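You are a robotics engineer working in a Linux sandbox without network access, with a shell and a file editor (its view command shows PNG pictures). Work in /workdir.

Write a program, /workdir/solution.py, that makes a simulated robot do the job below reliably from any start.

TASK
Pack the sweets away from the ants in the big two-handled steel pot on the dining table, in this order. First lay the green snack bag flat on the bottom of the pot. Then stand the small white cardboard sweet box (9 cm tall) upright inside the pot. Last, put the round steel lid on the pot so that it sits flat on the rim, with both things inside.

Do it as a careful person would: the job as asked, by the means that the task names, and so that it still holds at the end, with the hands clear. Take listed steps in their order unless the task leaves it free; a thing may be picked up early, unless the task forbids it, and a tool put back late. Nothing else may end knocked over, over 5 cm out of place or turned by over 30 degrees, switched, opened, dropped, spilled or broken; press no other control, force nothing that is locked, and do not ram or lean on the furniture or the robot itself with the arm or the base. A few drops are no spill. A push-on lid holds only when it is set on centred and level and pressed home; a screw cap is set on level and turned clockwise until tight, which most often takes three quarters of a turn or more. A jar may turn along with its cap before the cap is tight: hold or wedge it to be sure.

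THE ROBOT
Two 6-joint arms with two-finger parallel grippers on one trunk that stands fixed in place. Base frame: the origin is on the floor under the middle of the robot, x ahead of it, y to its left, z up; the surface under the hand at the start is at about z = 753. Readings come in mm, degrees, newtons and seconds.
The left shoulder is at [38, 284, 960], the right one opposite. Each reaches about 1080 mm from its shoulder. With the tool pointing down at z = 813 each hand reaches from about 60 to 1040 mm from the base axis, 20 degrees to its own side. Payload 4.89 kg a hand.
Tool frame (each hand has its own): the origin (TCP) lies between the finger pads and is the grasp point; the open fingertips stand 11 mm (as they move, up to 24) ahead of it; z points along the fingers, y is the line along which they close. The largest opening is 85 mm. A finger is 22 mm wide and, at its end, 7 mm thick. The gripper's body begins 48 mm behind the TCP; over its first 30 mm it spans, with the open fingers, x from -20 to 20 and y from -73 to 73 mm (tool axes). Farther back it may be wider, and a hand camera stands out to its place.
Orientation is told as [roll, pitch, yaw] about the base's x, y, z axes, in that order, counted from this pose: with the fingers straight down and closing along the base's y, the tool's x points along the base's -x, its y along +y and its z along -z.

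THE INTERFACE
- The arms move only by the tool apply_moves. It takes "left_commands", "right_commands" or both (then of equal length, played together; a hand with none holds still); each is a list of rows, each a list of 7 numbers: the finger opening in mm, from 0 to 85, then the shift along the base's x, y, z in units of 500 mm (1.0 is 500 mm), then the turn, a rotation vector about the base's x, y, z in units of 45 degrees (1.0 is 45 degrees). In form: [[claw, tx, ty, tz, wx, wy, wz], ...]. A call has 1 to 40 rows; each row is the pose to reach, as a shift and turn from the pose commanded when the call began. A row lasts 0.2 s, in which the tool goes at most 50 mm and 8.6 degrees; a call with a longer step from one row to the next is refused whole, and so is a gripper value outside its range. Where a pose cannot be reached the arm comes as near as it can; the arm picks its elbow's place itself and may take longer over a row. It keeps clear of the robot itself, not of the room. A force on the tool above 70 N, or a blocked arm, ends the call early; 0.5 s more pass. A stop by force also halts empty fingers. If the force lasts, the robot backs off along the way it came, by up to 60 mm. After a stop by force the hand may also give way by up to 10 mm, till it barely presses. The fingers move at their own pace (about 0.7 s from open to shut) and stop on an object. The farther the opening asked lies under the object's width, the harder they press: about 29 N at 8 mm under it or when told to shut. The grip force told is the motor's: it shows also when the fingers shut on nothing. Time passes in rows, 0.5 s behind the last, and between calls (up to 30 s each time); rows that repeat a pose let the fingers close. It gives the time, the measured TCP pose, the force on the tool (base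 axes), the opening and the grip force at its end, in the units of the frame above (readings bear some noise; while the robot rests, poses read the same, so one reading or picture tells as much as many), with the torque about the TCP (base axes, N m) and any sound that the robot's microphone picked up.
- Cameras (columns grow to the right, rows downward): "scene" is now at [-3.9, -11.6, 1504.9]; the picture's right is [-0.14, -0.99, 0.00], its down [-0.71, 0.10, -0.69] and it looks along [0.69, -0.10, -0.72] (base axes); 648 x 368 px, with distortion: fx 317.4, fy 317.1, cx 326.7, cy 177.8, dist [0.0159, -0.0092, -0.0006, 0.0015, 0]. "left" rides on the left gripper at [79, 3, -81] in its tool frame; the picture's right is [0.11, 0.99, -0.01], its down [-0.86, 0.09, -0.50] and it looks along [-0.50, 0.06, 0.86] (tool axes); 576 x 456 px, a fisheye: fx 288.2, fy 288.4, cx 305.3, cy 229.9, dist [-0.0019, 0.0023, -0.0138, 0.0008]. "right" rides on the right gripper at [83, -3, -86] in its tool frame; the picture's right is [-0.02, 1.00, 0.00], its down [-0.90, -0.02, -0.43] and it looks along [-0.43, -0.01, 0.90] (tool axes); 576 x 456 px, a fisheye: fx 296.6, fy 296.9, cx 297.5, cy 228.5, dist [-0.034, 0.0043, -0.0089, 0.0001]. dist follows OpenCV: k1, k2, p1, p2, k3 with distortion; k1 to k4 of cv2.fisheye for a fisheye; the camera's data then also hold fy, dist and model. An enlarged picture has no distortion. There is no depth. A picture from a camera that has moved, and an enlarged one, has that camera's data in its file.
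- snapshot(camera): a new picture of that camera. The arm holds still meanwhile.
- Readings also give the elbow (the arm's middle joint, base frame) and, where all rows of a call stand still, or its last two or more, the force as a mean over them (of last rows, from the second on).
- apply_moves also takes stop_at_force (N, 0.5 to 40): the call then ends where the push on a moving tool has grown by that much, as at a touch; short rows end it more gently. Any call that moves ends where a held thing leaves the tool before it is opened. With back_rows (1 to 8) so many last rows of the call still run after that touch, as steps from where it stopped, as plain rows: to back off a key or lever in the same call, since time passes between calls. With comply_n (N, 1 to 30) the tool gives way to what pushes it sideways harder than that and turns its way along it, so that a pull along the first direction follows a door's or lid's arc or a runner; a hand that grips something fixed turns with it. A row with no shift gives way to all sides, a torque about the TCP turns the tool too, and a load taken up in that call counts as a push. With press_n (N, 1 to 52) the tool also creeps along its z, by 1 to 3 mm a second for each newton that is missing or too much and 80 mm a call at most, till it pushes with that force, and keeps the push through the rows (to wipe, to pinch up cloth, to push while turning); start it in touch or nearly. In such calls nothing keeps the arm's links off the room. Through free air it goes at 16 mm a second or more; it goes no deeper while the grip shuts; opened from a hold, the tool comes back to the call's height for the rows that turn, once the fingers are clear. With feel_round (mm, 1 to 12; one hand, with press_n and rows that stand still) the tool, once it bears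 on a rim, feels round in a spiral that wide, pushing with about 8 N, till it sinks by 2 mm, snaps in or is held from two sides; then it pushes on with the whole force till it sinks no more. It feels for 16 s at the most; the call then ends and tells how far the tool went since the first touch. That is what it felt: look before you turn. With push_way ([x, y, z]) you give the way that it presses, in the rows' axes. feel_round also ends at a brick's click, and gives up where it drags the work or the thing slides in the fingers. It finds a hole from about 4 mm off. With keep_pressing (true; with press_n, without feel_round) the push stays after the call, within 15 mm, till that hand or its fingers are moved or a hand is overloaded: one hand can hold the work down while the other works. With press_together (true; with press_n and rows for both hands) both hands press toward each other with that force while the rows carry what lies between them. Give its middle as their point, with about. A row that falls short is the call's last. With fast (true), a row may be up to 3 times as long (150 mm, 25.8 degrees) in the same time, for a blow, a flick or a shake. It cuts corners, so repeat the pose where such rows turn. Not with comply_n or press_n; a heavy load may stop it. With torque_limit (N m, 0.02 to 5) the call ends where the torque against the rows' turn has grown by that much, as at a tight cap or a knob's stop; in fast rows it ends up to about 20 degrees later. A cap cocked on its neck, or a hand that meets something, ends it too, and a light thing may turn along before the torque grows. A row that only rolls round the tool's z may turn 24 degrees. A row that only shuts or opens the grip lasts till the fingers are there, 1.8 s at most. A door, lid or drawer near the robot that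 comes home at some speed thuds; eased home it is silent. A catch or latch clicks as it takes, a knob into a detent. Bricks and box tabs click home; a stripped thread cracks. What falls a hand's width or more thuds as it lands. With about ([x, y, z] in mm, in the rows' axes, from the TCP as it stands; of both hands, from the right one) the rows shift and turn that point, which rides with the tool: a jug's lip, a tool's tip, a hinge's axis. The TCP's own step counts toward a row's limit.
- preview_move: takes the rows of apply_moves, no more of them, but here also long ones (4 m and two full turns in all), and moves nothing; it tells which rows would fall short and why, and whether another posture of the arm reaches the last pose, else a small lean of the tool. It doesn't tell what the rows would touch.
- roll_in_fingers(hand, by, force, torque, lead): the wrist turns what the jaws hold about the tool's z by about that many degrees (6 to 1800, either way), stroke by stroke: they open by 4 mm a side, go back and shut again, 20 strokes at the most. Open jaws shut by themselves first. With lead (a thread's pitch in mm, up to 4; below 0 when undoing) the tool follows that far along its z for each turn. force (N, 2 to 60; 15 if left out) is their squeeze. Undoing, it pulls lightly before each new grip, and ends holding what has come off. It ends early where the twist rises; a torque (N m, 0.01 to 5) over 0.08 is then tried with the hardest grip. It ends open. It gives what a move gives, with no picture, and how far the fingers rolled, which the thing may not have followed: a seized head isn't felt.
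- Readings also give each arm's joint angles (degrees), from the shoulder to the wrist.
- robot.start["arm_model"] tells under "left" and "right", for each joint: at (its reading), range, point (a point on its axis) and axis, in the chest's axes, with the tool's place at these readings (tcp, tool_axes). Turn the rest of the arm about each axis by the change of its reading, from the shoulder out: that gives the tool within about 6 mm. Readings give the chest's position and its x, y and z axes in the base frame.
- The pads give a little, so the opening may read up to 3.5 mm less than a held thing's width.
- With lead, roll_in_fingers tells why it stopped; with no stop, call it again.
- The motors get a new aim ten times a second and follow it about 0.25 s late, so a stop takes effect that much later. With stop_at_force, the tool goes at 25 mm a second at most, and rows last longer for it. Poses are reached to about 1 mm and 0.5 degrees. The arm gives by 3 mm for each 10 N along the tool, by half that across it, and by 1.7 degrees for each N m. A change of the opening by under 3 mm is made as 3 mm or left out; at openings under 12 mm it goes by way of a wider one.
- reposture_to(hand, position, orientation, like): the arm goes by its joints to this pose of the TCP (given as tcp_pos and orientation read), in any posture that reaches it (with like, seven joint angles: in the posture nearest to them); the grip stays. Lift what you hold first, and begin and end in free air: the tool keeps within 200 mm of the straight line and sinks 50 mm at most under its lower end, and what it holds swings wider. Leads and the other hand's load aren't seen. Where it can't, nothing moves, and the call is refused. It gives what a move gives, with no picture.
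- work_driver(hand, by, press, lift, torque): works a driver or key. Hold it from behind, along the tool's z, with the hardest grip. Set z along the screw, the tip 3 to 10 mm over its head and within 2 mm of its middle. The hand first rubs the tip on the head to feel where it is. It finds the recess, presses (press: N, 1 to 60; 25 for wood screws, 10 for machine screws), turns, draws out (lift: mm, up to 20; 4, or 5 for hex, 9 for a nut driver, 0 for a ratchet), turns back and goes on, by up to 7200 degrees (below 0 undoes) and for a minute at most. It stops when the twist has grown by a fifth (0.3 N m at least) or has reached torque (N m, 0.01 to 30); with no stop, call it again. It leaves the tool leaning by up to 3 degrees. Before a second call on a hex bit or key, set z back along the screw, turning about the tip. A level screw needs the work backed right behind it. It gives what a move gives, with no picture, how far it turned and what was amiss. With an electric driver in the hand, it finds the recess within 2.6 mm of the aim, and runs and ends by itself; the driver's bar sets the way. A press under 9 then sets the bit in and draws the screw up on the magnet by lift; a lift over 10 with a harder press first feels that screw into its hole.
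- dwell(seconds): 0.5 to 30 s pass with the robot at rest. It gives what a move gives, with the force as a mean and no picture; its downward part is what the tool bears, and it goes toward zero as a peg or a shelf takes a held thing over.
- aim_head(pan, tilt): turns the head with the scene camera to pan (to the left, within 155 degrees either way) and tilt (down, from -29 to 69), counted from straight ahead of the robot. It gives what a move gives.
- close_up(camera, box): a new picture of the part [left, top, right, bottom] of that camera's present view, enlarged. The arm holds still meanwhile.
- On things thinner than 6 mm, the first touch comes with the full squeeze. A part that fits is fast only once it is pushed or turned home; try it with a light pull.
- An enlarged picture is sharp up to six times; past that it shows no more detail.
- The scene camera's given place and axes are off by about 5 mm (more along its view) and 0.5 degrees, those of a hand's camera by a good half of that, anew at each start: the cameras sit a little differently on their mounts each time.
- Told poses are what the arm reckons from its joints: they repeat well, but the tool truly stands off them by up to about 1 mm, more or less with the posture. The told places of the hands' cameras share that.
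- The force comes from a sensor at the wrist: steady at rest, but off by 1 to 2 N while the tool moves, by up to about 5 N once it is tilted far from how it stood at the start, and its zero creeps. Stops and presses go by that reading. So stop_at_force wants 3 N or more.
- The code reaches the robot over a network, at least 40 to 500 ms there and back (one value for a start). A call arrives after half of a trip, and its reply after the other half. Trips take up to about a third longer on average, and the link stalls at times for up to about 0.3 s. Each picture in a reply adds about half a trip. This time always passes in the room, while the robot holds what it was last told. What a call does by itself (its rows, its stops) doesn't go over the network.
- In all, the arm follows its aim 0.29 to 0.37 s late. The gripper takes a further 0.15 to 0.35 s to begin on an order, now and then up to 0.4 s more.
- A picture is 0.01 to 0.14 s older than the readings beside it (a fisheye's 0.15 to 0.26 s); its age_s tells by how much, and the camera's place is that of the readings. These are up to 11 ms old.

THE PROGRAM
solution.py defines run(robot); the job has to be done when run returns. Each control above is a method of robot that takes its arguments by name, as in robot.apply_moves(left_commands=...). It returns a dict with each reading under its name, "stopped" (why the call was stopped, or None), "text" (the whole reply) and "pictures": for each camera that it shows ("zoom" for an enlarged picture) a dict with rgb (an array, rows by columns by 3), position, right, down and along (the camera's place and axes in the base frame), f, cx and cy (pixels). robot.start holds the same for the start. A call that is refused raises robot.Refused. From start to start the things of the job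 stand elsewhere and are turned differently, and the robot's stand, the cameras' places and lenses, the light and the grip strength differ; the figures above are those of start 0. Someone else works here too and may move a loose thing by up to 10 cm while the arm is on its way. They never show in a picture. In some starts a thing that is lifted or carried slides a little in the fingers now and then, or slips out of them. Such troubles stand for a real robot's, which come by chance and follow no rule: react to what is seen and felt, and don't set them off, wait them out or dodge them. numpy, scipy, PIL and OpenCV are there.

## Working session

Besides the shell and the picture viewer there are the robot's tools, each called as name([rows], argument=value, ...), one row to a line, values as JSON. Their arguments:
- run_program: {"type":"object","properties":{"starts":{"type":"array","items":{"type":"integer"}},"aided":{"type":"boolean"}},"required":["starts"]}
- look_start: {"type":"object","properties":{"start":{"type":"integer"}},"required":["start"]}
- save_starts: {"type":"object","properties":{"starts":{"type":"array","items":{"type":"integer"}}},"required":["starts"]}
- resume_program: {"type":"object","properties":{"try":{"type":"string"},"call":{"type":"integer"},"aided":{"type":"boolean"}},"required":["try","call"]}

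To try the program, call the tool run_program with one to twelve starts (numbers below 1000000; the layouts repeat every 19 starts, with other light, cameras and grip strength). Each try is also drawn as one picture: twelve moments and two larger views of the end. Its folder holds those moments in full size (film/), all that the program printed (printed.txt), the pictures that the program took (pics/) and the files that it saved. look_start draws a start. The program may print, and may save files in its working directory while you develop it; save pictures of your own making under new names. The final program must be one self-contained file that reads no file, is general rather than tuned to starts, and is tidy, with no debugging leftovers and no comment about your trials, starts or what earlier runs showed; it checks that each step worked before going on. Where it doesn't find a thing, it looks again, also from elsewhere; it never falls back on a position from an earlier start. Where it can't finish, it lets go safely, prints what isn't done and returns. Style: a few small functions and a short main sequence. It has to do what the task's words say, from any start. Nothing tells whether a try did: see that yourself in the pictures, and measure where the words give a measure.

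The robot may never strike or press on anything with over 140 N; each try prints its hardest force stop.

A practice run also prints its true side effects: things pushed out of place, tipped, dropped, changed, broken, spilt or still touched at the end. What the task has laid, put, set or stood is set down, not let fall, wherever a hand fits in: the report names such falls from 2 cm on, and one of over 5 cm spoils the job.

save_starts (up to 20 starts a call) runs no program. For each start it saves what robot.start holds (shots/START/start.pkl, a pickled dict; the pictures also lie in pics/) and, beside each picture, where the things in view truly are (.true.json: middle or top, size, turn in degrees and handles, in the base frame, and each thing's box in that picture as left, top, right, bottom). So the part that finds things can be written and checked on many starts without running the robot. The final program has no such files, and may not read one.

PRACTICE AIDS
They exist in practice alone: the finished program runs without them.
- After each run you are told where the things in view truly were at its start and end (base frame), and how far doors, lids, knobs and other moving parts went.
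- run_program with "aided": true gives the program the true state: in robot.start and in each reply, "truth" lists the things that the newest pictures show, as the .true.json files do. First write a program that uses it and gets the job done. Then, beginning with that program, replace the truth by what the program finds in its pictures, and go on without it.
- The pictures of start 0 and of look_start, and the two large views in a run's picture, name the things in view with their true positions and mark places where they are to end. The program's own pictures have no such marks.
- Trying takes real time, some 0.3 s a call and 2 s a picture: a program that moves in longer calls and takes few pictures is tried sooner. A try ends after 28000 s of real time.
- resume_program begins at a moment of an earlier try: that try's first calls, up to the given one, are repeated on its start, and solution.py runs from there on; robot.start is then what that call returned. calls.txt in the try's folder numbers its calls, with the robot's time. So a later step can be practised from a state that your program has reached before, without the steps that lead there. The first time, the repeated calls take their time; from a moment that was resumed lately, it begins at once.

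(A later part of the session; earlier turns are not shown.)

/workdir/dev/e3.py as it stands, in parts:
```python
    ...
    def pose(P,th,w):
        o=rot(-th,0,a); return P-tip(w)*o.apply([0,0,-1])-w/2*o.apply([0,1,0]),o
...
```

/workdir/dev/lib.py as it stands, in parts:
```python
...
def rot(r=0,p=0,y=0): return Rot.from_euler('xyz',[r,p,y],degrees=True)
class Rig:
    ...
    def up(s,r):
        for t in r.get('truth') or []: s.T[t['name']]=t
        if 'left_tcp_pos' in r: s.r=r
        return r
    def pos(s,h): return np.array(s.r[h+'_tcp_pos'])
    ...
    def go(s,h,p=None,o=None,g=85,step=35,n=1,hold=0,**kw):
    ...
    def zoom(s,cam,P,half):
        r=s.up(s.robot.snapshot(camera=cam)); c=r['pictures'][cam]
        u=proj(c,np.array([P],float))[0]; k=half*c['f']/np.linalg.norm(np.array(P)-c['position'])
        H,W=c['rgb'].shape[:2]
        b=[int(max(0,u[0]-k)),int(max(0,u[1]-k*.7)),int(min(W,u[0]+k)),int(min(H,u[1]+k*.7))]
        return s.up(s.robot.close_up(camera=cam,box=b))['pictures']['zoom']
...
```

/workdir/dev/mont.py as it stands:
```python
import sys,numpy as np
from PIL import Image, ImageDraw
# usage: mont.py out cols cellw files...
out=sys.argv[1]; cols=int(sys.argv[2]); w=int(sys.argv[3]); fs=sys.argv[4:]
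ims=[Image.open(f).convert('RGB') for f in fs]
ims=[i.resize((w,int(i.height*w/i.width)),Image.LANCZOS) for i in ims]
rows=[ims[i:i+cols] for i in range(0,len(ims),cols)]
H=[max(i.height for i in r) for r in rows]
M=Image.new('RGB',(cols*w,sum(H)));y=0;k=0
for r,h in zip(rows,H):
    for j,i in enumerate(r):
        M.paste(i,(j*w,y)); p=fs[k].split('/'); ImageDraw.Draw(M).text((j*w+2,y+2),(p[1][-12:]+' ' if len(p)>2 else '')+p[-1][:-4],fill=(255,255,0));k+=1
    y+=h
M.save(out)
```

View /workdir/dev/v.png

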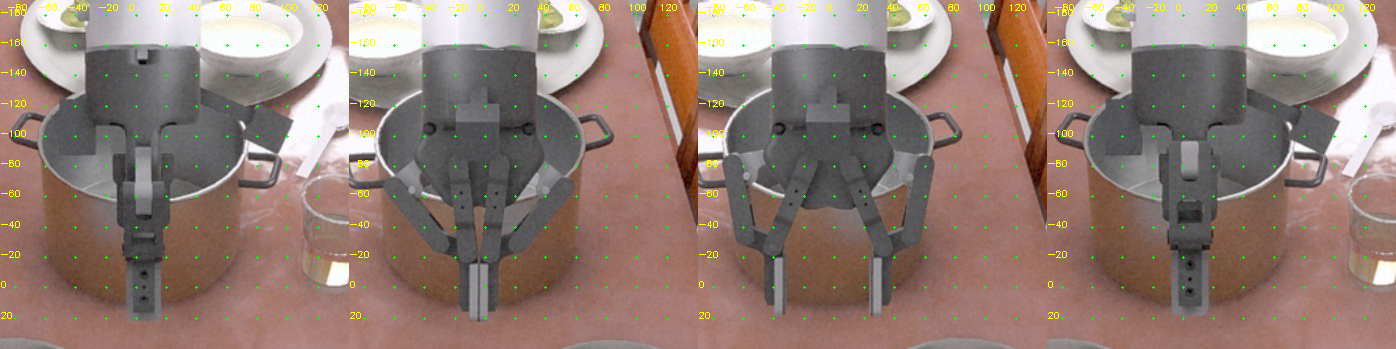

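View /workdir/dev/v2.png

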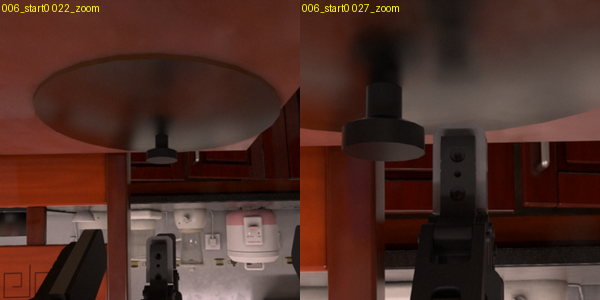

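```bash
cd /workdir && cat > dev/e5.py <<'E'
def run(robot):
    R=Rig(robot)
    def knob():
        R.up(robot.snapshot(camera='left')); k=np.array(R.T['pot lid']['handles'][0]); print(R.r['t'],R.pos('left'),k); return k
    k=knob()
    for h in (200,150,120,100,80,60,45):
        R.go('left',k+[0,0,h],rot(0,0,0),g=60); k=knob()
    R.go('right',[k[0]-30,k[1]-260,930],rot(0,-50,90),g=85)
    R.go('right',[k[0]-30,k[1]-190,875],rot(0,-55,90),g=85); k=knob()
    R.verbose=True
    R.go('left',k+[0,0,45],rot(0,0,0),g=60,step=15)
    R.go('left',k+[0,0,12],rot(0,0,0),g=60,step=15)
    R.go('left',g=0,hold=3); R.zoom('right',k,60);R.up(robot.snapshot(camera='left'))
    R.go('left',k+[0,0,110],g=0,step=10,hold=3); R.zoom('right',k+[0,0,70],150); R.zoom('right',k+[0,-110,65],30); print(R.T['pot lid'])
    R.go('left',k+[0,0,12],g=0,step=10,hold=1)
    R.go('left',g=60,hold=3)
    R.go('left',k+[0,0,110],g=60)
    o=rot(0,-25,0); p=k+o.apply([0,0,14])
    R.go('left',p+[0,0,60],o,g=60)
    R.go('left',p,o,g=60,step=15)
    R.go('left',g=0,hold=3); R.zoom('right',k,60)
    R.go('left',p+[0,0,110],g=0,step=10,hold=3); R.zoom('right',k+[0,0,70],150); print(R.T['pot lid'])
    R.up(robot.dwell(seconds=10)); knob(); print(R.T['pot lid'])
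    R.go('left',p,g=0,step=10,hold=1)
    R.go('left',g=60,hold=3)
    R.go('left',k+[0,0,110],g=60)
E
cat dev/lib.py dev/e5.py > solution.py
```

```text
(no output)
```

run_program(starts=[0], aided=true)

```text
start 0: the program ran to its end; ended at 60 s after 45 calls; force stops 0; side effects: none; picture: runs/007_start0/film.png
truly, at the start (base frame, mm): coconut candy bag middle [526.0, -121.0, 767.0]; sweet box middle [564.0, -243.0, 798.0], turned -96.0 degrees; pot lid middle [572.0, 138.0, 774.0], turned 72.0 degrees; stock pot middle [852.0, -3.0, 828.0], turned 73.0 degrees; vitamin tub middle [742.0, -351.0, 931.0], turned 133.0 degrees; tea box middle [492.0, -390.0, 795.0], turned 57.0 degrees; milk powder tin middle [746.0, -354.0, 831.0], turned 132.0 degrees; small glass middle [483.0, -463.0, 796.0], turned 76.0 degrees; tea glass middle [793.0, -218.0, 808.0], turned 101.0 degrees
truly, at the end (base frame, mm): coconut candy bag middle [526.0, -121.0, 767.0]; sweet box middle [564.0, -243.0, 798.0], turned -96.0 degrees; pot lid middle [571.0, 138.0, 774.0], turned 72.0 degrees; stock pot middle [852.0, -3.0, 828.0], turned 73.0 degrees; tea glass middle [793.0, -218.0, 808.0], turned 101.0 degrees; tea box middle [492.0, -390.0, 795.0], turned 57.0 degrees; vitamin tub middle [742.0, -351.0, 931.0], turned 133.0 degrees; milk powder tin middle [746.0, -354.0, 831.0], turned 132.0 degrees; small glass middle [483.0, -463.0, 796.0], turned 76.0 degrees
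0.0 [ 577.6  199.6 1147.3] [572. 138. 790.]
2.0 [572.3 138.2 989.9] [572. 138. 790.]
3.4 [571.6 138.3 940.8] [572. 138. 790.]
4.7 [571.9 138.  909.3] [572. 138. 790.]
5.9 [572.5 138.  890. ] [572. 138. 790.]
7.1 [571.6 137.9 869.6] [572. 138. 790.]
8.3 [572.  137.8 850.7] [572. 138. 790.]
9.6 [571.9 137.8 834.8] [572. 138. 790.]
14.8 [572.  137.9 834.9] [572. 138. 790.]
l t 16.0 [572.0, 137.8, 834.9] [0.0, 0.0, 0.1] F [-0.8, 0.2, 0.3] w 60.5 ff 0.1  
l t 17.5 [572.1, 137.8, 802.2] [0.0, 0.0, -0.4] F [-0.3, -0.7, 0.5] w 60.5 ff 0.0  
l t 19.5 [572.0, 137.8, 802.1] [0.0, 0.0, -0.4] F [-0.5, -0.7, 0.5] w 31.7 ff 28.4  
l t 23.5 [571.9, 138.2, 899.7] [0.0, 0.0, -0.4] F [-0.2, -0.2, -3.1] w 31.7 ff 29.0  
{'name': 'pot lid', 'centre': [572.0, 138.0, 872.0], 'size': [238.0, 238.0, 43.0], 'yaw': 72.0, 'tilt': 0, 'foot_top_z': [851.0, 894.0], 'handles': [[572.0, 138.0, 888.0]]}
l t 27.4 [571.9, 138.1, 802.3] [0.0, 0.0, -0.4] F [-0.2, -0.4, -2.5] w 31.7 ff 29.0  
l t 29.6 [571.9, 138.1, 802.3] [0.0, 0.0, -0.4] F [-0.3, -0.4, 0.4] w 60.2 ff 0.0  
l t 31.0 [572.1, 138.0, 899.6] [0.0, 0.0, -0.4] F [-0.5, 0.4, -0.3] w 60.2 ff 0.1  
l t 32.8 [566.2, 138.5, 863.1] [-0.3, -25.0, 0.1] F [-0.1, -0.5, -0.4] w 60.2 ff 0.1  
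l t 34.6 [566.5, 137.7, 802.6] [0.3, -25.0, -0.2] F [-0.3, -1.0, 0.1] w 60.2 ff 0.0  
l t 37.0 [566.4, 137.9, 802.5] [0.3, -25.0, -0.1] F [-1.6, -1.1, 1.4] w 31.7 ff 28.8  
l t 41.2 [566.2, 137.9, 912.6] [0.3, -25.0, -0.1] F [0.0, -0.8, -4.0] w 32.0 ff 28.7  
{'name': 'pot lid', 'centre': [571.0, 137.0, 882.0], 'size': [238.0, 238.0, 43.0], 'yaw': 72.0, 'tilt': 0, 'foot_top_z': [861.0, 904.0], 'handles': [[571.0, 137.0, 898.0]]}
52.3 [566.2 137.9 912.6] [571. 137. 898.]
{'name': 'pot lid', 'centre': [571.0, 137.0, 882.0], 'size': [238.0, 238.0, 43.0], 'yaw': 72.0, 'tilt': 0, 'foot_top_z': [861.0, 904.0], 'handles': [[571.0, 137.0, 898.0]]}
l t 55.7 [566.0, 138.3, 804.8] [0.2, -25.1, -0.1] F [0.5, -1.2, 2.2] w 32.0 ff 28.5  
l t 58.2 [565.7, 138.4, 804.7] [0.2, -25.0, -0.1] F [-0.5, -0.9, 0.1] w 60.2 ff 0.1  
l t 59.6 [571.7, 137.4, 898.0] [0.2, -25.0, -0.1] F [-0.4, -1.0, -1.0] w 60.2 ff 0.0
```

```bash
cd /workdir && python3 dev/mont.py dev/v.png 3 400 runs/007_start0/pics/*zoom.png $(ls runs/007_start0/pics/*_left.png | tail -2 | head -1)
```

```text
(no output)
```

View /workdir/dev/v.png

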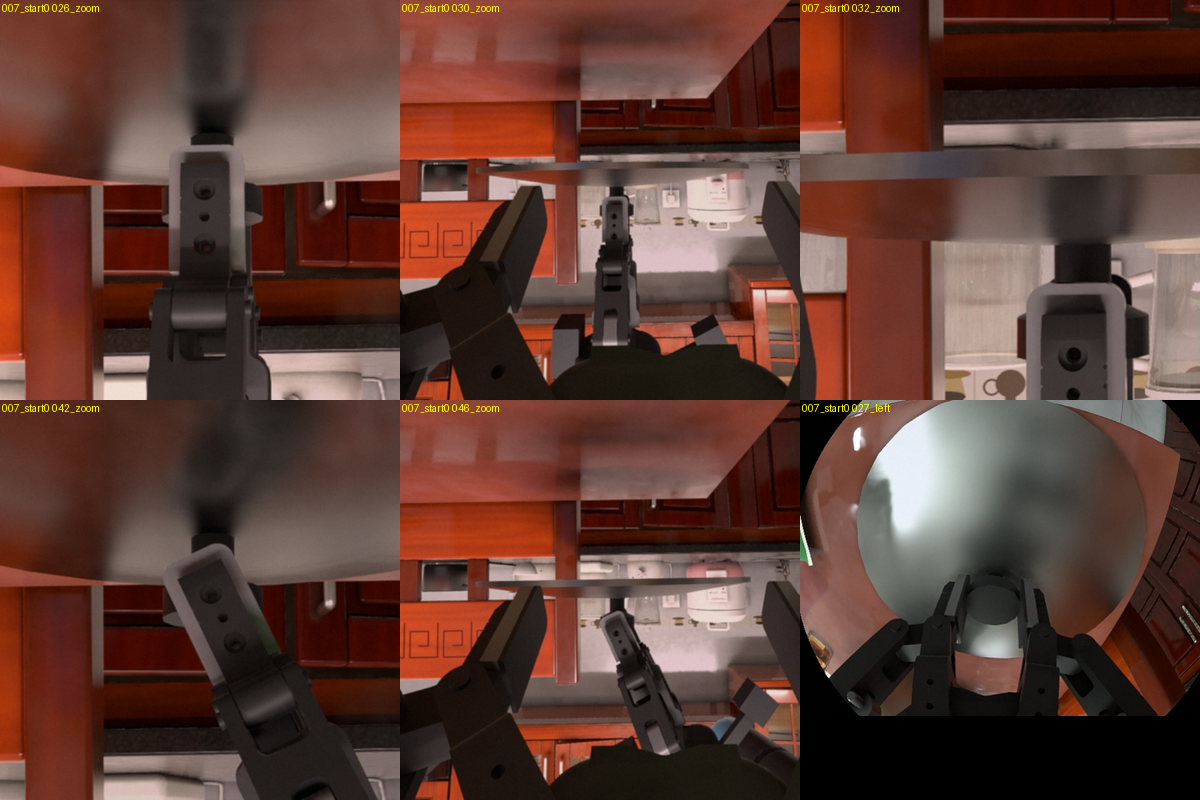

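```bash
cd /workdir && cat > dev/a1.py <<'E'
import itertools, json
import numpy as np, cv2
from scipy.spatial.transform import Rotation as Rot

UP = np.array([0.0, 0.0, 1.0])
DOWN = np.diag([-1.0, 1.0, -1.0])
MAX_STRETCH = 800

def way(deg):
    a = np.radians(deg)
    return np.stack([np.cos(a), np.sin(a), np.zeros_like(a)], -1)
def bearing(v): return np.degrees(np.arctan2(v[..., 1], v[..., 0]))
def wrap(a): return (a + 180) % 360 - 180
def axes(angles): return Rot.from_euler('xyz', angles, degrees=True).as_matrix() @ DOWN
def pose_of(point, local, angles):
    angles = np.asarray(angles, float)
    return np.concatenate([point - axes(angles) @ np.asarray(local, float), angles], -1)
def shifted(pose, d): return pose + np.r_[d, 0, 0, 0]
def tip(width): return np.sqrt(57.5 ** 2 - (width / 2 - 5.5) ** 2) - 33.1
def chain(corners, step):
    c = np.asarray(corners, float)
    return np.vstack([np.linspace(a, b, int(np.linalg.norm(b - a) / step) + 2) for a, b in zip(c, c[1:])])
def hand_outline(width):
    t, h = tip(width), width / 2
    knuckle = np.interp(width, [0, 30, 85], [60, 65, 69])
    finger = chain([(11, h + 7, t), (11, h + 13, t - 8), (14, h + 14, t - 38), (14, h + 31, t - 48),
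                    (14, knuckle, -66 - width / 4), (28, 28, -107), (28, 28, -180)], 9)
    fittings = np.vstack([chain([(-52, 15, -125), (-52, 15, -87), (-25, 15, -87)], 15),
                          chain([(40, 16, -112), (70, 16, -92), (95, 16, -83), (106, 16, -108)], 12)])
    half = np.vstack([finger, finger * [-1, 1, 1], fittings])
    return np.vstack([half, half * [1, -1, 1]])
def placed(poses, points):
    poses = np.atleast_2d(poses)
    return poses[:, None, :3] + points @ axes(poses[:, 3:]).transpose(0, 2, 1)

LOG=[]; T={}
def note(r):
    for t in r.get('truth') or []:
        if 'centre' in t: T[t['name']]=t
    return r

class Arm:
    def __init__(self, robot, name):
        self.robot, self.name, self.side = robot, name, 1 if name == 'left' else -1
        self.base = np.add(robot.start['chest position'], robot.start['arm_model'][name]['point'][0])
        self.reply, self.width = robot.start, 85
        self.pose = self.measured()
        self.eye = (robot.start['pictures'][name]['position'] - self.pose[:3]) @ axes(self.pose[3:])
    def read(self, key): return self.reply[f'{self.name}_{key}']
    def measured(self): return np.r_[self.read('tcp_pos'), self.read('orientation')]
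    def posture(self, pose):
        frame = axes(pose[..., 3:])
        wrist = pose[..., :3] - 242 * frame[..., 2] - self.base
        heading = bearing(wrist) + self.side * np.degrees(np.arcsin(134 / np.maximum(135, np.linalg.norm(wrist[..., :2], axis=-1))))
        across = way(heading + 90)
        link = np.cross(frame[..., 2], across)
        link /= np.linalg.norm(link, axis=-1, keepdims=True)
        stretch = np.linalg.norm(wrist - 100 * link + 134 * self.side * across, axis=-1)
        twist = np.degrees(np.arctan2(-(link * frame[..., 1]).sum(-1), -(link * frame[..., 0]).sum(-1)))
        return heading, stretch, twist
    def reaches(self, pose):
        _, stretch, twist = self.posture(pose)
        return (stretch < MAX_STRETCH) & (stretch > 230) & (abs(twist) < 155)
    def leaned(self, pose, pivot=(0, 0, 0)):
        point = pose[:3] + axes(pose[3:]) @ pivot
        axis = way(bearing(point - self.base) - 90)
        for lean in range(0, 60, 2):
            turn = Rot.from_rotvec(lean * axis, degrees=True) * Rot.from_euler('xyz', pose[3:], degrees=True)
            new = pose_of(point, pivot, turn.as_euler('xyz', degrees=True))
            if self.posture(new)[1] < MAX_STRETCH - 5:
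                break
        return new
    def unwound(self, pose):
        heading, _, twist = self.posture(pose)
        return np.r_[pose[:5], heading + twist + wrap(pose[5] - heading - twist)]
    def play(self, poses, widths, **options):
        for i in range(0, len(poses), 40):
            back = axes(self.pose[3:]).T
            rows = [np.r_[w, (p - self.pose)[:3] / 500, Rot.from_matrix(axes(p[3:]) @ back).as_rotvec(degrees=True) / 45].tolist()
                    for p, w in zip(poses[i:i + 40], widths[i:i + 40])]
            self.reply = self.robot.apply_moves(**{f'{self.name}_commands': rows}, **options)
            self.pose, self.width = poses[i:i + 40][-1], rows[-1][0]
            if self.reply['stopped']:
                print('STOP',self.reply['t'],self.reply['stopped'],self.measured(),self.read('ft_force'))
                self.pose = self.measured()
                return False
            if np.linalg.norm((self.pose-self.measured())[:3])>3: print('OFF',self.pose.round(1),self.measured(),self.reply['text'][:200])
            if 'sound' in self.reply['text']: print([l for l in self.reply['text'].split('\n') if 'sound' in l])
        return True
    def move(self, *goals, width=None, step=40, **options):
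        poses = [self.unwound(self.pose)]
        for goal in map(self.unwound, goals):
            change = goal - poses[-1]
            count = max(np.linalg.norm(change[:3]) / step, (np.hypot(*change[3:5]) + abs(change[5])) / 8)
            poses += list(np.linspace(poses[-1], goal, int(count) + 2)[1:])
        return self.play(poses[1:], [self.width if width is None else width] * len(poses), **options)
    def grip(self, width):
        self.play([self.pose] * 3, [width] * 3)
        return self.read('width')
    def travel(self, goal, height, **options):
        over = [self.leaned(np.r_[p[:2], max(p[2], height), p[3:]]) for p in (self.pose, goal)]
        return self.move(*over, goal, **options)
    def park(self, table):
        self.travel(np.array([430, 400 * self.side - 50, table + 400, 0, 0, 0.]), table + 270, width=85)
    def snap(self, tag):
        r=note(self.robot.snapshot(camera=self.name)); log(tag,r,self.name,self)
    def look_at(self, point, distance, table, tag, turn=0, roll=0, pitch=0):
        sight = self.eye + distance * np.array([-0.2, 0, 0.98])
        angles = (Rot.from_euler('xyz', [roll, pitch, bearing(point - self.base)], degrees=True) * Rot.from_euler('z', turn, degrees=True)).as_euler('xyz', degrees=True)
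        self.travel(self.leaned(pose_of(point, sight, angles), sight), table + 250, width=85)
        self.snap(tag)
def log(tag,r,cam,arm=None):
    p=r['pictures'][cam]; n=len(LOG)
    cv2.imwrite(f'v{n:02d}.png',p['rgb'][...,::-1])
    LOG.append(dict(tag=tag,cam=arm.name if arm else 'scene',pic={k:(v.tolist() if hasattr(v,'tolist') else v) for k,v in p.items() if k!='rgb'},truth=dict(T),pose=arm.measured().tolist() if arm else None,width=arm.read('width') if arm else None))
    json.dump(LOG,open('log.json','w'))
def scene(robot,tag,box=(170,80,490,262)):
    log(tag,note(robot.close_up(camera='scene',box=list(box))),'zoom')

def t_bag():
    t=T['coconut candy bag']; C=np.array(t['corners']); e=max(C[1]-C[0]+C[2]-C[3],C[3]-C[0]+C[2]-C[1],key=np.linalg.norm); return np.r_[C.mean(0)[:2],t['centre'][2]-14],bearing(e)
def t_box():
    t=T['sweet box']; return np.r_[t['centre'][:2],t['foot_top_z'][0]],t['yaw'],np.array(t['size'])
def t_pot(): t=T['stock pot']; return np.r_[t['centre'][:2],t['foot_top_z'][1]]
def t_lid(): t=T['pot lid']; return np.r_[t['centre'][:2],t['foot_top_z'][0]]
def t_obst(skip):
    P=[]
    for n,t in T.items():
        if n in skip or 'size' not in t: continue
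        r=17 if n=='pot lid' else t['size'][1]/2
        P.append(np.r_[t['centre'][:2],t['foot_top_z'][1]]+r*way(np.arange(0,360,400/r)))
        if n=='stock pot':
            for h in t['handles']: P.append(np.add(h,[0,0,5])+.05*(np.array(h)-t['centre'])*[1,1,0]+np.arange(-35,36,7)[:,None]*way(t['yaw']+90))
    return np.vstack(P)
def room(pose, width, obstacles):
    d = placed(pose, hand_outline(width))[0][:, None] - obstacles
    return np.maximum(np.hypot(d[..., 0], d[..., 1]), d[..., 2]).min()
def room_in_pot(points, pot):
    d = points - pot
    inside = 111 - np.hypot(d[..., 0], d[..., 1])
    return np.where(d[..., 2] < 0, inside, np.hypot(np.maximum(inside, 0), d[..., 2])).min(-1)

def pinch_pose(point, azimuth, flip, lean, width):
    return pose_of(point, [0, flip * width / 2, tip(width)], [-flip * lean, 0, azimuth - 90 * flip])
def laying_path(pot, floor, azimuth, flip):
    far = np.r_[pot[:2], floor + 10] - 90 * way(azimuth)
    path = [pinch_pose(far + 124 * (np.cos(np.radians(rise)) * way(azimuth) + np.sin(np.radians(rise)) * UP), azimuth, flip, lean, 0)
            for rise, lean in ((58, 35), (48, 25), (38, 15), (28, 7), (16, 1))]
    return [shifted(path[0], 25 * way(azimuth) + 170 * UP), shifted(path[0], 15 * way(azimuth) + 30 * UP)] + path

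def do_bag(robot, arms, table):
    pot=t_pot(); bag,yaw=t_bag(); ob=t_obst([])
    plans=[]
    for arm,end,flip in itertools.product(arms,(0,180),(1,-1)):
        grasp=pinch_pose(bag+78*way(yaw+end)+7*UP,yaw+end,flip,45,32)
        if not arm.reaches(grasp): continue
        free=room(grasp,32,ob)
        az=bearing(arm.base-pot)
        path=np.array(laying_path(pot,table+5,az,flip))
        st=arm.posture(path)[1].max()
        plans.append((min(free,40)-max(0,st-760)*.3-abs(arm.posture(grasp)[2])*.02-1000*(not arm.reaches(path).all()),arm.side,end,flip,az,free,st,room_in_pot(placed(path,hand_outline(0)),pot).round()))
    best=max(plans); print('bag plan',best)
    _,side,end,flip,az=best[:5]; arm=arms[side<0]
    arm.look_at(bag,260,table,'bag',turn=wrap(yaw+end-90*flip-bearing(bag-arm.base)))
    a=yaw+end
    for i in range(3):
        bag,yaw=t_bag(); a=a+wrap(2*(yaw-a))/2; u=way(a); edge=np.r_[bag[:2],table]+68*u
        arm.move(pinch_pose(edge+10*u+90*UP,a,flip,45,32),width=32)
        arm.move(pinch_pose(edge+10*u+30*UP,a,flip,45,32),step=20)
        arm.move(pinch_pose(edge+10*u+11*UP,a,flip,45,32),step=5,stop_at_force=5)
        arm.move(pinch_pose(edge+10*u-3*UP,a,flip,45,32),step=1,stop_at_force=4)
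        touch=placed(arm.measured(),np.array([[0,flip*16,tip(32)]]))[0,0,2]; print('touch',touch-table)
        edge[2]=touch+2
        arm.move(pinch_pose(edge+10*u,a,flip,45,32))
        arm.snap('bag_near')
        if np.linalg.norm(t_bag()[0]-bag)<4: break
        print('BAG MOVED',bag,t_bag())
    arm.move(pinch_pose(edge-14*u,a,flip,45,32),step=4)
    ws=[26,20,14,8,0,0,0,0]
    arm.play([pinch_pose(edge-14*u+3*UP*(1-w/32),a,flip,45,w) for w in ws],ws)
    print('pinch',arm.read('width'))
    arm.move(shifted(arm.pose,110*UP-30*u),step=12); arm.snap('bag_held'); print('held',arm.read('width'),T['coconut candy bag']['corners'],placed(arm.pose,np.array([[0,0,24.]]))[0,0].round())
    path=laying_path(pot,table+5,az,flip)
    arm.travel(path[0],path[0][2],step=30); arm.snap('bag_over'); scene(robot,'bag_over')
    def rel():
        C=np.array(T['coconut candy bag']['corners'])-np.r_[t_pot()[:2],table+5]; print(' rel',(C@np.array([way(az),way(az+90),UP]).T).round().astype(int).tolist(),T['coconut candy bag']['centre'][2]-table-5,T['coconut candy bag']['top_z']-table-5,arm.read('width'))
    rel()
    if np.linalg.norm(t_pot()-pot)>3: print('POT MOVED',pot,t_pot()); pot=t_pot(); path=laying_path(pot,table+5,az,flip); arm.move(path[0])
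    arm.move(path[1],step=15)
    arm.move(*path[2:],step=5,stop_at_force=8); arm.snap('bag_low'); rel()
    arm.grip(30)
    arm.move(shifted(arm.pose,110*UP-10*way(az)),step=15)
    arm.look_at(pot-100*UP,330,table,'pot_bag'); rel()
    arm.look_at(pot-100*UP,330,table,'pot_bag',turn=80)
    arm.park(table)

def box_spots(arm, pot, floor, bag, bag_yaw, size, across, pitch):
    az, radius, skew = (g.ravel() for g in np.meshgrid(np.arange(0, 360, 8.), np.arange(56, 90, 3.), [-15, 0, 15, 165, 180, 195]))
    foot = np.r_[pot[:2], floor] + radius[:, None] * way(az)
    width, depth = size[across], size[1 - across]
    poses = pose_of(foot + (size[2] - 9) * UP, [0, 0, tip(width) - 9], np.c_[0 * az, 0 * az + pitch, az + skew])
    ok = arm.reaches(poses) & arm.reaches(shifted(poses, 60 * UP))
    if not ok.any(): return -99, None
    poses, foot = poses[ok], foot[ok]
    ring = chain(np.array([(1, 1, 0), (1, -1, 0), (-1, -1, 0), (-1, 1, 0), (1, 1, 0)]) * [depth / 2, width / 2, 0], 12)
    base = placed(np.c_[foot, 0 * poses[:, :2], poses[:, 5]], ring)
    off = np.abs((base - bag) @ way(np.array([bag_yaw, bag_yaw + 90])).T) - [68, 54]
    free = np.minimum.reduce([off.max(-1).min(-1), room_in_pot(base, pot), room_in_pot(placed(poses, hand_outline(width + 10)), pot)])
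    return free.max(), poses[free.argmax()]

def do_box(robot, arms, table):
    pot=t_pot(); bag,byaw=t_bag(); box,yaw,size=t_box()
    scene(robot,'box')
    a=min(arms,key=lambda a:np.linalg.norm(a.base-box))
    for ro,pi in ((0,0),(22,-5),(0,-28),(-22,-5)): a.look_at(box+80*UP,300,table,'box',roll=ro,pitch=pi)
    box,yaw,size=t_box(); ob=t_obst(['sweet box'])
    plans=[]
    for arm,across,pitch in itertools.product(arms,(0,1),(0,-8,8,-16,16,-24,24,-32,32)):
        free,spot=box_spots(arm,pot,table+5,bag,byaw,size,across,pitch)
        for flip in (0,180):
            turn=90-90*across+flip
            g=pose_of(box+(size[2]-9)*UP,[0,0,tip(size[across])-9],[0,pitch,yaw+turn])
            if spot is not None and arm.reaches(g) and arm.reaches(shifted(g,80*UP)):
                r=room(g,size[across]+18,ob)
                plans.append((min(free,r-4,15)+.05*min(r,40)-.05*abs(pitch)-.005*abs(arm.posture(g)[2])+(arm is a),arm.side,across,pitch,turn,free,r,spot))
    best=max(plans,key=lambda p:p[0]); print('box plan',best)
    _,side,across,pitch,turn,_,_,spot=best; arm=arms[side<0]; w=size[across]
    if arm is not a: a.park(table)
    for i in range(3):
        box,yaw,size=t_box()
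        g=pose_of(box+(size[2]-9)*UP,[0,0,tip(w)-9],[0,pitch,yaw+turn])
        arm.travel(shifted(g,35*UP),table+250,width=w+18); arm.snap('box_near')
        if np.linalg.norm(t_box()[0]-box)<4:
            arm.move(g,step=5,stop_at_force=5); arm.snap('box_at')
            if np.linalg.norm(t_box()[0]-box)<4: break
        print('BOX MOVED',box,t_box())
    print('grip',arm.grip(w-5),arm.read('finger_force'),w)
    over=arm.leaned(shifted(spot,165*UP),[0,0,60])
    arm.move(shifted(g,30*UP),step=8)
    arm.travel(over,table+310,step=30); arm.snap('box_over'); scene(robot,'box_over'); print(T['sweet box'],arm.read('width'))
    if np.linalg.norm(t_pot()-pot)>3: print('POT MOVED',pot,t_pot()); spot=shifted(spot,t_pot()-pot); arm.move(arm.leaned(shifted(spot,165*UP),[0,0,60]))
    arm.move(shifted(spot,60*UP),step=15)
    arm.move(shifted(spot,5*UP),step=5,stop_at_force=5)
    arm.move(shifted(spot,-5*UP),step=.8,stop_at_force=3); print('box down',arm.measured()-spot)
    arm.grip(w+10)
    arm.move(shifted(spot,60*UP),step=8)
    arm.look_at(t_pot()-100*UP,330,table,'pot_box'); print(T['sweet box'])
    arm.park(table)

def do_lid(robot, arms, table):
    pot=t_pot(); lid=t_lid()
    arm=min(arms,key=lambda a:np.linalg.norm(a.base-pot))
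    for turn in (-70,70,0): arm.look_at(pot,280,table,'pot',turn=turn)
    scene(robot,'lid')
    for pitch in range(0,-45,-3):
        put=pose_of(pot+37*UP,[0,0,12],[0,pitch,bearing(pot-arm.base)])
        if arm.reaches(shifted(put,50*UP)): break
    print('lid plan',arm.name,pitch)
    arm.look_at(lid,300,table,'lid')
    for i in range(3):
        lid=t_lid()
        g=pose_of(lid+37*UP,[0,0,12],put[3:])
        arm.move(shifted(g,100*UP),shifted(g,35*UP),width=70); arm.snap('lid_near')
        if np.linalg.norm(t_lid()-lid)<3:
            arm.move(g,step=5,stop_at_force=6); arm.snap('lid_at')
            if np.linalg.norm(t_lid()-lid)<3: break
        print('LID MOVED',lid,t_lid())
    print('grip',arm.grip(0))
    arm.move(shifted(g,20*UP),step=6); arm.snap('lid_held')
    arm.travel(shifted(put,45*UP),put[2]+45,step=25); arm.snap('lid_over'); scene(robot,'lid_over'); print(T['pot lid'],pot)
    if np.linalg.norm(t_pot()-pot)>3: print('POT MOVED',pot,t_pot()); put=shifted(put,t_pot()-pot); arm.move(shifted(put,45*UP))
    arm.move(shifted(put,6*UP),step=5,stop_at_force=5)
    arm.move(shifted(put,-6*UP),step=.8,stop_at_force=4); print('lid down',arm.measured()-put)
    arm.grip(70)
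    arm.move(shifted(put,45*UP),step=10)
    arm.look_at(t_pot(),280,table,'pot_lid'); print(T['pot lid'],t_pot())
    arm.park(table); scene(robot,'end')

def run(robot):
    np.set_printoptions(precision=1,suppress=True,linewidth=200,legacy='1.25')
    note(robot.start)
    arms=[Arm(robot,'left'),Arm(robot,'right')]
    for a in arms: a.park(753)
    robot.aim_head(pan=-8,tilt=46)
    log('wide',note(robot.snapshot(camera='scene')),'scene'); scene(robot,'first')
    table=T['stock pot']['foot_top_z'][0]
    for a in arms:
        for turn,ro,pi,d in ((-85,0,0,290),(0,0,-25,330),(85,0,0,290),(0,20*a.side,12,400)): a.look_at(t_lid(),d,table,'calib',turn,ro,pi)
        a.look_at(t_pot(),280,table,'pot0')
        a.park(table)
    do_bag(robot,arms,table)
    do_box(robot,arms,table)
    do_lid(robot,arms,table)
E
cp dev/a1.py solution.py; python3 - <<'E'
import pickle,numpy as np
exec(open('/workdir/dev/a1.py').read())
for s in range(0,19,3):
    class R: start=pickle.load(open(f'/workdir/shots/{s}/start.pkl','rb'))
    for n in ('left','right'):
        a=Arm(R,n); p=R.start['pictures'][n]; print(n,a.eye.round(),(p['along']@axes(a.pose[3:])).round(2),p['f'],np.round(a.posture(a.pose),1),a.read('joint angles')[::6],end=' | ')
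    print(R.start['pictures']['scene']['f'])
E
```

```text
left [ 77.   4. -82.] [-0.5   0.06  0.86] 288.2 [ -9.3 619.3   9.4] [9.3, 9.3] | right [ 83.  -3. -85.] [-0.43 -0.01  0.9 ] 296.6 [  3.1 542.3  -3.1] [3.2, 3.2] | 317.4
left [ 74.  -2. -83.] [-0.42 -0.    0.91] 293.6 [ 13.  621.1 -13. ] [-13.0, -13.0] | right [ 77.   4. -86.] [-0.49 -0.04  0.87] 306.0 [ 15.3 580.4 -15.4] [15.3, 15.3] | 252.1
left [ 76.   0. -87.] [-0.48  0.02  0.88] 288.6 [  3.6 620.4  -3.8] [-3.6, -3.7] | right [ 82.   1. -80.] [-0.4   0.05  0.92] 313.6 [ 10.4 585.1 -10.4] [10.4, 10.4] | 273.3
left [ 81.   4. -81.] [-0.38  0.05  0.92] 306.0 [ -4.4 573.1   4.4] [4.4, 4.5] | right [ 76.   1. -85.] [-0.36  0.05  0.93] 283.5 [ 11.1 564.3 -11.1] [11.1, 11.1] | 307.7
left [ 82.   2. -87.] [-0.37 -0.07  0.93] 306.0 [-3.000e-01  5.376e+02  3.000e-01] [0.3, 0.3] | right [ 79.   3. -85.] [-0.47  0.02  0.88] 287.9 [  7.6 568.   -7.6] [7.6, 7.5] | 276.7
left [ 75.   2. -82.] [-0.49 -0.06  0.87] 314.1 [ -6.9 567.    6.9] [6.9, 6.9] | right [ 80.   1. -86.] [-0.38  0.06  0.92] 288.6 [ 14.8 579.3 -14.8] [14.8, 14.8] | 278.9
left [ 79.   6. -86.] [-0.42 -0.01  0.91] 294.4 [  6.9 565.3  -6.9] [-6.8, -6.8] | right [ 76.   4. -80.] [-0.48 -0.06  0.87] 295.4 [  8.7 620.   -8.7] [8.7, 8.7] | 271.0
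```

run_program(starts=[0], aided=true)

```text
start 0: the program ran to its end; ended at 197 s after 105 calls; force stops 0; side effects: none; picture: runs/008_start0/film.png
truly, at the start (base frame, mm): coconut candy bag middle [526.0, -121.0, 767.0]; sweet box middle [564.0, -243.0, 798.0], turned -96.0 degrees; pot lid middle [572.0, 138.0, 774.0], turned 72.0 degrees; stock pot middle [852.0, -3.0, 828.0], turned 73.0 degrees; vitamin tub middle [742.0, -351.0, 931.0], turned 133.0 degrees; tea box middle [492.0, -390.0, 795.0], turned 57.0 degrees; milk powder tin middle [746.0, -354.0, 831.0], turned 132.0 degrees; small glass middle [483.0, -463.0, 796.0], turned 76.0 degrees; tea glass middle [793.0, -218.0, 808.0], turned 101.0 degrees
truly, at the end (base frame, mm): coconut candy bag middle [881.0, 3.0, 774.0]; stock pot top [852.0, -3.0, 758.0], turned 73.0 degrees; sweet box middle [566.0, -251.0, 798.0], turned -97.0 degrees; pot lid middle [854.0, -16.0, 925.0], turned 72.0 degrees; stock pot middle [852.0, -3.0, 828.0], turned 73.0 degrees; tea box middle [492.0, -390.0, 795.0], turned 57.0 degrees; small glass middle [483.0, -463.0, 796.0], turned 76.0 degrees; vitamin tub middle [742.0, -351.0, 931.0], turned 133.0 degrees
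rientation: [-0.2, 0.0, 0.0]
left_ft_force: [-0.3, -0.4, 0.1]
left_moment: [0.06, -0.04, -0.02]
left_width: 85.1
left_finger_force: 0.0
left_joint a
OFF [570.3 137.1 836.9   0.   -9.   27.8] [563.8 122.9 832.7   1.6   0.7   7.9] t: 169.4
left_tcp_pos: [429.4, 349.7, 1153.0]
left_orientation: [-0.2, 0.0, 0.0]
left_ft_force: [-0.2, -0.3, -0.1]
left_moment: [0.05, -0.01, -0.02]
left_width: 85.1
left_finger_force: 0.0
left_joint 
OFF [570.3 137.1 801.9   0.   -9.   27.8] [563.2 123.4 797.7   1.6   0.6   8. ] t: 172.0
left_tcp_pos: [429.3, 349.7, 1153.1]
left_orientation: [-0.2, 0.0, 0.0]
left_ft_force: [0.1, 0.2, -0.4]
left_moment: [-0.02, 0.02, -0.01]
left_width: 85.1
left_finger_force: 0.0
left_joint an
OFF [570.3 137.1 801.9   0.   -9.   27.8] [563.  123.7 797.9   1.6   0.6   8. ] t: 174.7
left_tcp_pos: [429.3, 349.7, 1153.1]
left_orientation: [-0.2, 0.0, 0.0]
left_ft_force: [-0.2, -0.2, -0.3]
left_mean force: [-0.16, -0.22, -0.25]
left_moment: [0.02, -0.02, -0.02]
left_width: 
grip 31.7
OFF [570.3 137.1 821.9   0.   -9.   27.8] [563.  123.5 817.1   1.7   0.7   8. ] t: 176.3
left_tcp_pos: [429.4, 349.7, 1153.0]
left_orientation: [-0.2, 0.0, 0.0]
left_ft_force: [-0.2, -0.1, 0.1]
left_moment: [0.01, -0.02, -0.02]
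left_width: 85.1
left_finger_force: 0.1
left_joint a
OFF [850.3  -3.9 996.9   0.   -9.   27.8] [842.4 -18.3 991.6   1.7   0.6   8. ] t: 181.9
left_tcp_pos: [429.5, 349.7, 1153.0]
left_orientation: [-0.2, 0.0, 0.0]
left_ft_force: [-0.3, 0.2, -0.1]
left_moment: [-0.03, -0.05, -0.02]
left_width: 85.1
left_finger_force: 0.1
left_joint 
{'name': 'pot lid', 'centre': [854.0, -16.0, 962.0], 'size': [238.0, 238.0, 43.0], 'yaw': 71.0, 'tilt': 1, 'foot_top_z': [937.0, 987.0], 'handles': [[854.0, -16.0, 977.0]]} [852.  -3. 903.]
OFF [850.3  -3.9 957.9   0.   -9.   27.8] [843.  -17.8 955.5   1.1   0.5   8. ] t: 184.8
left_tcp_pos: [429.3, 349.7, 1153.0]
left_orientation: [-0.2, 0.0, 0.0]
left_ft_force: [-0.6, 0.1, 0.0]
left_moment: [0.0, -0.09, -0.02]
left_width: 85.1
left_finger_force: 0.1
left_joint ang
STOP 186.5 stopped in row 5 (right hand): the force on the tool changed by as much as was asked; the commanded pose now lies on the row's line, as far along as the tool got [842.8 -17.9 954.3   1.    0.5   8.1] [0.1, 0.1, -1.3]
lid down [ -7.5 -14.    2.4   1.    9.5 -19.7]
{'name': 'pot lid', 'centre': [854.0, -16.0, 925.0], 'size': [238.0, 238.0, 43.0], 'yaw': 72.0, 'tilt': 0, 'foot_top_z': [903.0, 946.0], 'handles': [[854.0, -16.0, 940.0]]} [852.  -3. 903.]
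```

```bash
cd /workdir && grep -v '^left_' runs/008_start0/printed.txt | cut -c1-230 | head -34
```

```text
OFF [ 514.6  235.1 1038.3  -20.     6.    47.5] [ 523.7  215.8 1029.8  -15.2    4.8   67.5] t: 48.5
OFF [ 833.    -9.4 1093.1   -0.   -14.    27.8] [ 841.8  -28.9 1084.9   -3.1  -20.8   47.6] t: 52.2
OFF [ 430. -450. 1153.    0.    0.    0.] [ 438.6 -469.  1143.8    1.7   -7.8   18.4] t: 56.8
bag plan (39.20317894017754, 1, 180, 1, 151.88509483282027, 59.21574527730911, 761.0563276724148, array([167.,  44.,  35.,  28.,  25.,  21.,   8.]))
STOP 69.0 stopped in row 10 (left hand): the force on the tool changed by as much as was asked; the commanded pose now lies on the row's line, as far along as the tool got [525.8 -37.7 784.6 -44.8  -0.1   0.1] [-1.8, 1.3, 1.8]
touch 3.6983991122466477
pinch 0.3
held 0.3 [[474.0, -101.0, 869.0], [503.0, -162.0, 754.0], [609.0, -138.0, 769.0], [576.0, -76.0, 880.0]] [526. -97. 872.]
 rel [[0, 49, 275], [-78, 12, 176], [-51, -92, 197], [26, -47, 296]] 239.0 296.0 0.3
 rel [[42, 44, 46], [-85, 43, 2], [-64, -63, 11], [49, -50, 49]] 23.0 52.0 0.3
 rel [[36, 43, 22], [-96, 27, 19], [-76, -77, 28], [50, -63, 22]] 16.0 32.0 85.1
OFF [ 584.5 -232.4 1041.8    0.     0.    19.3] [ 593.2 -251.4 1032.3    1.7   -7.8   37.7] t: 111.2
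OFF [ 594.3 -312.1 1029.    22.    -5.    19.3] [ 603.6 -331.2 1020.5   21.7  -19.1   34.1] t: 113.2
OFF [ 489.4 -265.8 1028.1    0.   -28.    19.3] [ 497.9 -284.7 1019.3   -8.7  -34.1   41.6] t: 115.5
OFF [ 542.7 -164.4 1026.7  -22.    -5.    19.3] [ 551.3 -182.4 1017.7  -20.8   -5.1   39.4] t: 117.7
box plan (15.982275083707673, -1, 0, 8, 90, 13.432407476387283, 76.33110947472265, array([827.2, -64.5, 850.9,   0. ,   8. , 428. ]))
OFF [ 565.7 -243.2  880.9    0.     8.    -6. ] [ 574.7 -261.8  872.1    4.2   -0.1   12.2] t: 122.4
STOP 124.5 stopped in row 6 (right hand): the force on the tool changed by as much as was asked; the commanded pose now lies on the row's line, as far along as the tool got [ 574.8 -261.9  856.4    4.3   -0.1   12.2] [0.2, -0.4, 1
OFF [ 574.8 -261.9  856.4    4.3   -0.1   12.2] [ 575.3 -261.7  861.     4.7   -0.2   12.2] t: 126.7
grip 46.1 2.0 50.0
{'name': 'sweet box', 'centre': [566.0, -251.0, 798.0], 'size': [50.0, 30.0, 90.0], 'yaw': -97.0, 'tilt': 0, 'foot_top_z': [753.0, 843.0]} 45.1
box down [  -0.4   -0.2   -4.5   -0.2    0.  -359.9]
{'name': 'sweet box', 'centre': [566.0, -251.0, 798.0], 'size': [50.0, 30.0, 90.0], 'yaw': -97.0, 'tilt': 0, 'foot_top_z': [753.0, 843.0]}
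OFF [ 810.3    4.7 1089.3  -11.3   -4.1   98.2] [ 825.5  -20.6 1089.6    2.3   -4.6   14.3] t: 162.0
OFF [ 833.    -9.4 1093.1   -0.   -14.    27.8] [ 826.3  -23.5 1088.6    3.1   -4.     8.1] t: 163.7
lid plan right -9
OFF [585.1 157.  961.8   0.    0.   47.5] [577.6 143.4 957.9  -1.5   9.2  27.4] t: 167.2
OFF [570.3 137.1 836.9   0.   -9.   27.8] [563.8 122.9 832.7   1.6   0.7   7.9] t: 169.4
OFF [570.3 137.1 801.9   0.   -9.   27.8] [563.2 123.4 797.7   1.6   0.6   8. ] t: 172.0
OFF [570.3 137.1 801.9   0.   -9.   27.8] [563.  123.7 797.9   1.6   0.6   8. ] t: 174.7
grip 31.7
OFF [570.3 137.1 821.9   0.   -9.   27.8] [563.  123.5 817.1   1.7   0.7   8. ] t: 176.3
OFF [850.3  -3.9 996.9   0.   -9.   27.8] [842.4 -18.3 991.6   1.7   0.6   8. ] t: 181.9
{'name': 'pot lid', 'centre': [854.0, -16.0, 962.0], 'size': [238.0, 238.0, 43.0], 'yaw': 71.0, 'tilt': 1, 'foot_top_z': [937.0, 987.0], 'handles': [[854.0, -16.0, 977.0]]} [852.  -3. 903.]
```

```bash
cd /workdir && python3 - <<'E'
s=open('dev/a1.py').read()
a=s.index("            if self.reply['stopped']:"); b=s.index("        return True\n    def move")
s=s[:a]+'''            aim, self.pose = self.pose, self.measured()
            extra=[l[:260] for l in self.reply['text'].split('\\n') if not l.startswith(('left_','right_','t:','chest','head','left joints','right joints')) and 'as much as was asked' not in l]
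            if extra: print('TEXT',self.reply['t'],extra)
            if self.reply['stopped']:
                print('STOP',self.reply['t'],self.measured(),self.read('ft_force'))
                return False
            if np.linalg.norm((self.pose-aim)[:3])>3: print('OFF',self.reply['t'],aim,self.measured())
'''+s[b:]
s=s.replace("print(T['sweet box'],arm.read('width'))","print(show('sweet box'),arm.read('width'))").replace("print(T['sweet box'])","print(show('sweet box'))").replace("print(T['pot lid'],","print(show('pot lid'),")
s=s.replace("def t_bag():","def show(n): t=T[n]; return n,t['centre'],t['yaw'],t['tilt']\ndef t_bag():")
s+='''
_run=run
def run(robot):
    import contextlib,traceback
    with open('out.txt','w') as f, contextlib.redirect_stdout(f):
        try: _run(robot)
        except Exception: print(traceback.format_exc())
'''
open('dev/a1.py','w').write(s)
E
cp dev/a1.py solution.py
```

```text
(no output)
```

run_program(starts=[0,5,6,17], aided=true)

```text
start 0: the program ran to its end; ended at 199 s after 105 calls; force stops 0; side effects: none; picture: runs/009_start0/film.png
truly, at the start (base frame, mm): coconut candy bag middle [526.0, -121.0, 767.0]; sweet box middle [564.0, -243.0, 798.0], turned -96.0 degrees; pot lid middle [572.0, 138.0, 774.0], turned 72.0 degrees; stock pot middle [852.0, -3.0, 828.0], turned 73.0 degrees; vitamin tub middle [742.0, -351.0, 931.0], turned 133.0 degrees; tea box middle [492.0, -390.0, 795.0], turned 57.0 degrees; milk powder tin middle [746.0, -354.0, 831.0], turned 132.0 degrees; small glass middle [483.0, -463.0, 796.0], turned 76.0 degrees; tea glass middle [793.0, -218.0, 808.0], turned 101.0 degrees
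truly, at the end (base frame, mm): coconut candy bag middle [857.0, -8.0, 775.0]; stock pot top [852.0, -3.0, 758.0], turned 73.0 degrees; pot lid middle [852.0, -3.0, 925.0], turned 73.0 degrees; stock pot middle [852.0, -3.0, 828.0], turned 73.0 degrees; tea box middle [492.0, -390.0, 795.0], turned 57.0 degrees; small glass middle [483.0, -463.0, 796.0], turned 76.0 degrees; vitamin tub middle [742.0, -351.0, 931.0], turned 133.0 degrees

start 5: the program ran to its end; ended at 193 s after 105 calls; force stops 0; side effects: gum box tipped; picture: runs/009_start5/film.png
truly, at the start (base frame, mm): coconut candy bag middle [566.0, -221.0, 767.0]; sweet box middle [581.0, -338.0, 796.0], turned -152.0 degrees; pot lid middle [634.0, 24.0, 775.0], turned 87.0 degrees; stock pot middle [889.0, -115.0, 828.0], turned 94.0 degrees; vitamin tub middle [747.0, -453.0, 933.0], turned 46.0 degrees; tea box middle [499.0, -487.0, 794.0], turned 76.0 degrees
truly, at the end (base frame, mm): coconut candy bag middle [906.0, -124.0, 774.0]; stock pot top [889.0, -115.0, 758.0], turned 94.0 degrees; sweet box middle [554.0, -334.0, 777.0], turned -64.0 degrees; pot lid middle [889.0, -114.0, 925.0], turned 85.0 degrees; stock pot middle [889.0, -115.0, 828.0], turned 94.0 degrees; tea box middle [499.0, -487.0, 794.0], turned 76.0 degrees; vitamin tub middle [747.0, -453.0, 933.0], turned 46.0 degrees; small glass middle [494.0, -558.0, 796.0], turned 71.0 degrees; milk powder tin middle [743.0, -456.0, 832.0], turned 46.0 degrees

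start 6: the program ran to its end; ended at 209 s after 106 calls; force stops 0; side effects: none; picture: runs/009_start6/film.png
truly, at the start (base frame, mm): coconut candy bag middle [592.0, -93.0, 765.0]; sweet box middle [602.0, -301.0, 796.0], turned 155.0 degrees; pot lid middle [644.0, 152.0, 773.0], turned 108.0 degrees; stock pot middle [901.0, 41.0, 826.0], turned 74.0 degrees; vitamin tub middle [725.0, -321.0, 924.0], turned 88.0 degrees; tea box middle [556.0, -370.0, 794.0], turned 94.0 degrees; milk powder tin middle [724.0, -326.0, 828.0], turned 88.0 degrees; small glass middle [562.0, -436.0, 794.0], turned 78.0 degrees
truly, at the end (base frame, mm): pot lid middle [900.0, 42.0, 923.0], turned 108.0 degrees; stock pot middle [901.0, 41.0, 826.0], turned 74.0 degrees; tea box middle [556.0, -370.0, 794.0], turned 94.0 degrees; small glass middle [562.0, -436.0, 794.0], turned 78.0 degrees; vitamin tub middle [725.0, -321.0, 924.0], turned 88.0 degrees

start 17: the program ran to its end; ended at 224 s after 107 calls; force stops 0; side effects: none; picture: runs/009_start17/film.png
truly, at the start (base frame, mm): coconut candy bag middle [476.0, -202.0, 766.0]; stock pot top [802.0, -86.0, 757.0], turned 102.0 degrees; sweet box middle [821.0, -282.0, 795.0], turned -131.0 degrees; pot lid middle [545.0, 57.0, 774.0], turned 96.0 degrees; stock pot middle [802.0, -86.0, 827.0], turned 102.0 degrees; vitamin tub middle [643.0, -442.0, 925.0], turned 89.0 degrees; milk powder tin middle [642.0, -447.0, 829.0], turned 89.0 degrees; tea glass middle [688.0, -323.0, 807.0], turned 39.0 degrees; tea box middle [441.0, -466.0, 793.0], turned 63.0 degrees; omelette plate middle [863.0, -429.0, 766.0], turned 90.0 degrees; small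 glass middle [466.0, -543.0, 795.0], turned 69.0 degrees
truly, at the end (base frame, mm): coconut candy bag middle [816.0, -75.0, 771.0]; stock pot top [802.0, -86.0, 757.0], turned 102.0 degrees; sweet box middle [838.0, -159.0, 800.0], turned 116.0 degrees; pot lid middle [803.0, -86.0, 924.0], turned 96.0 degrees; stock pot middle [802.0, -86.0, 827.0], turned 102.0 degrees; vitamin tub middle [643.0, -442.0, 925.0], turned 89.0 degrees; tea box middle [441.0, -466.0, 793.0], turned 63.0 degrees; small glass middle [466.0, -543.0, 795.0], turned 69.0 degrees; milk powder tin middle [642.0, -447.0, 829.0], turned 89.0 degrees
```

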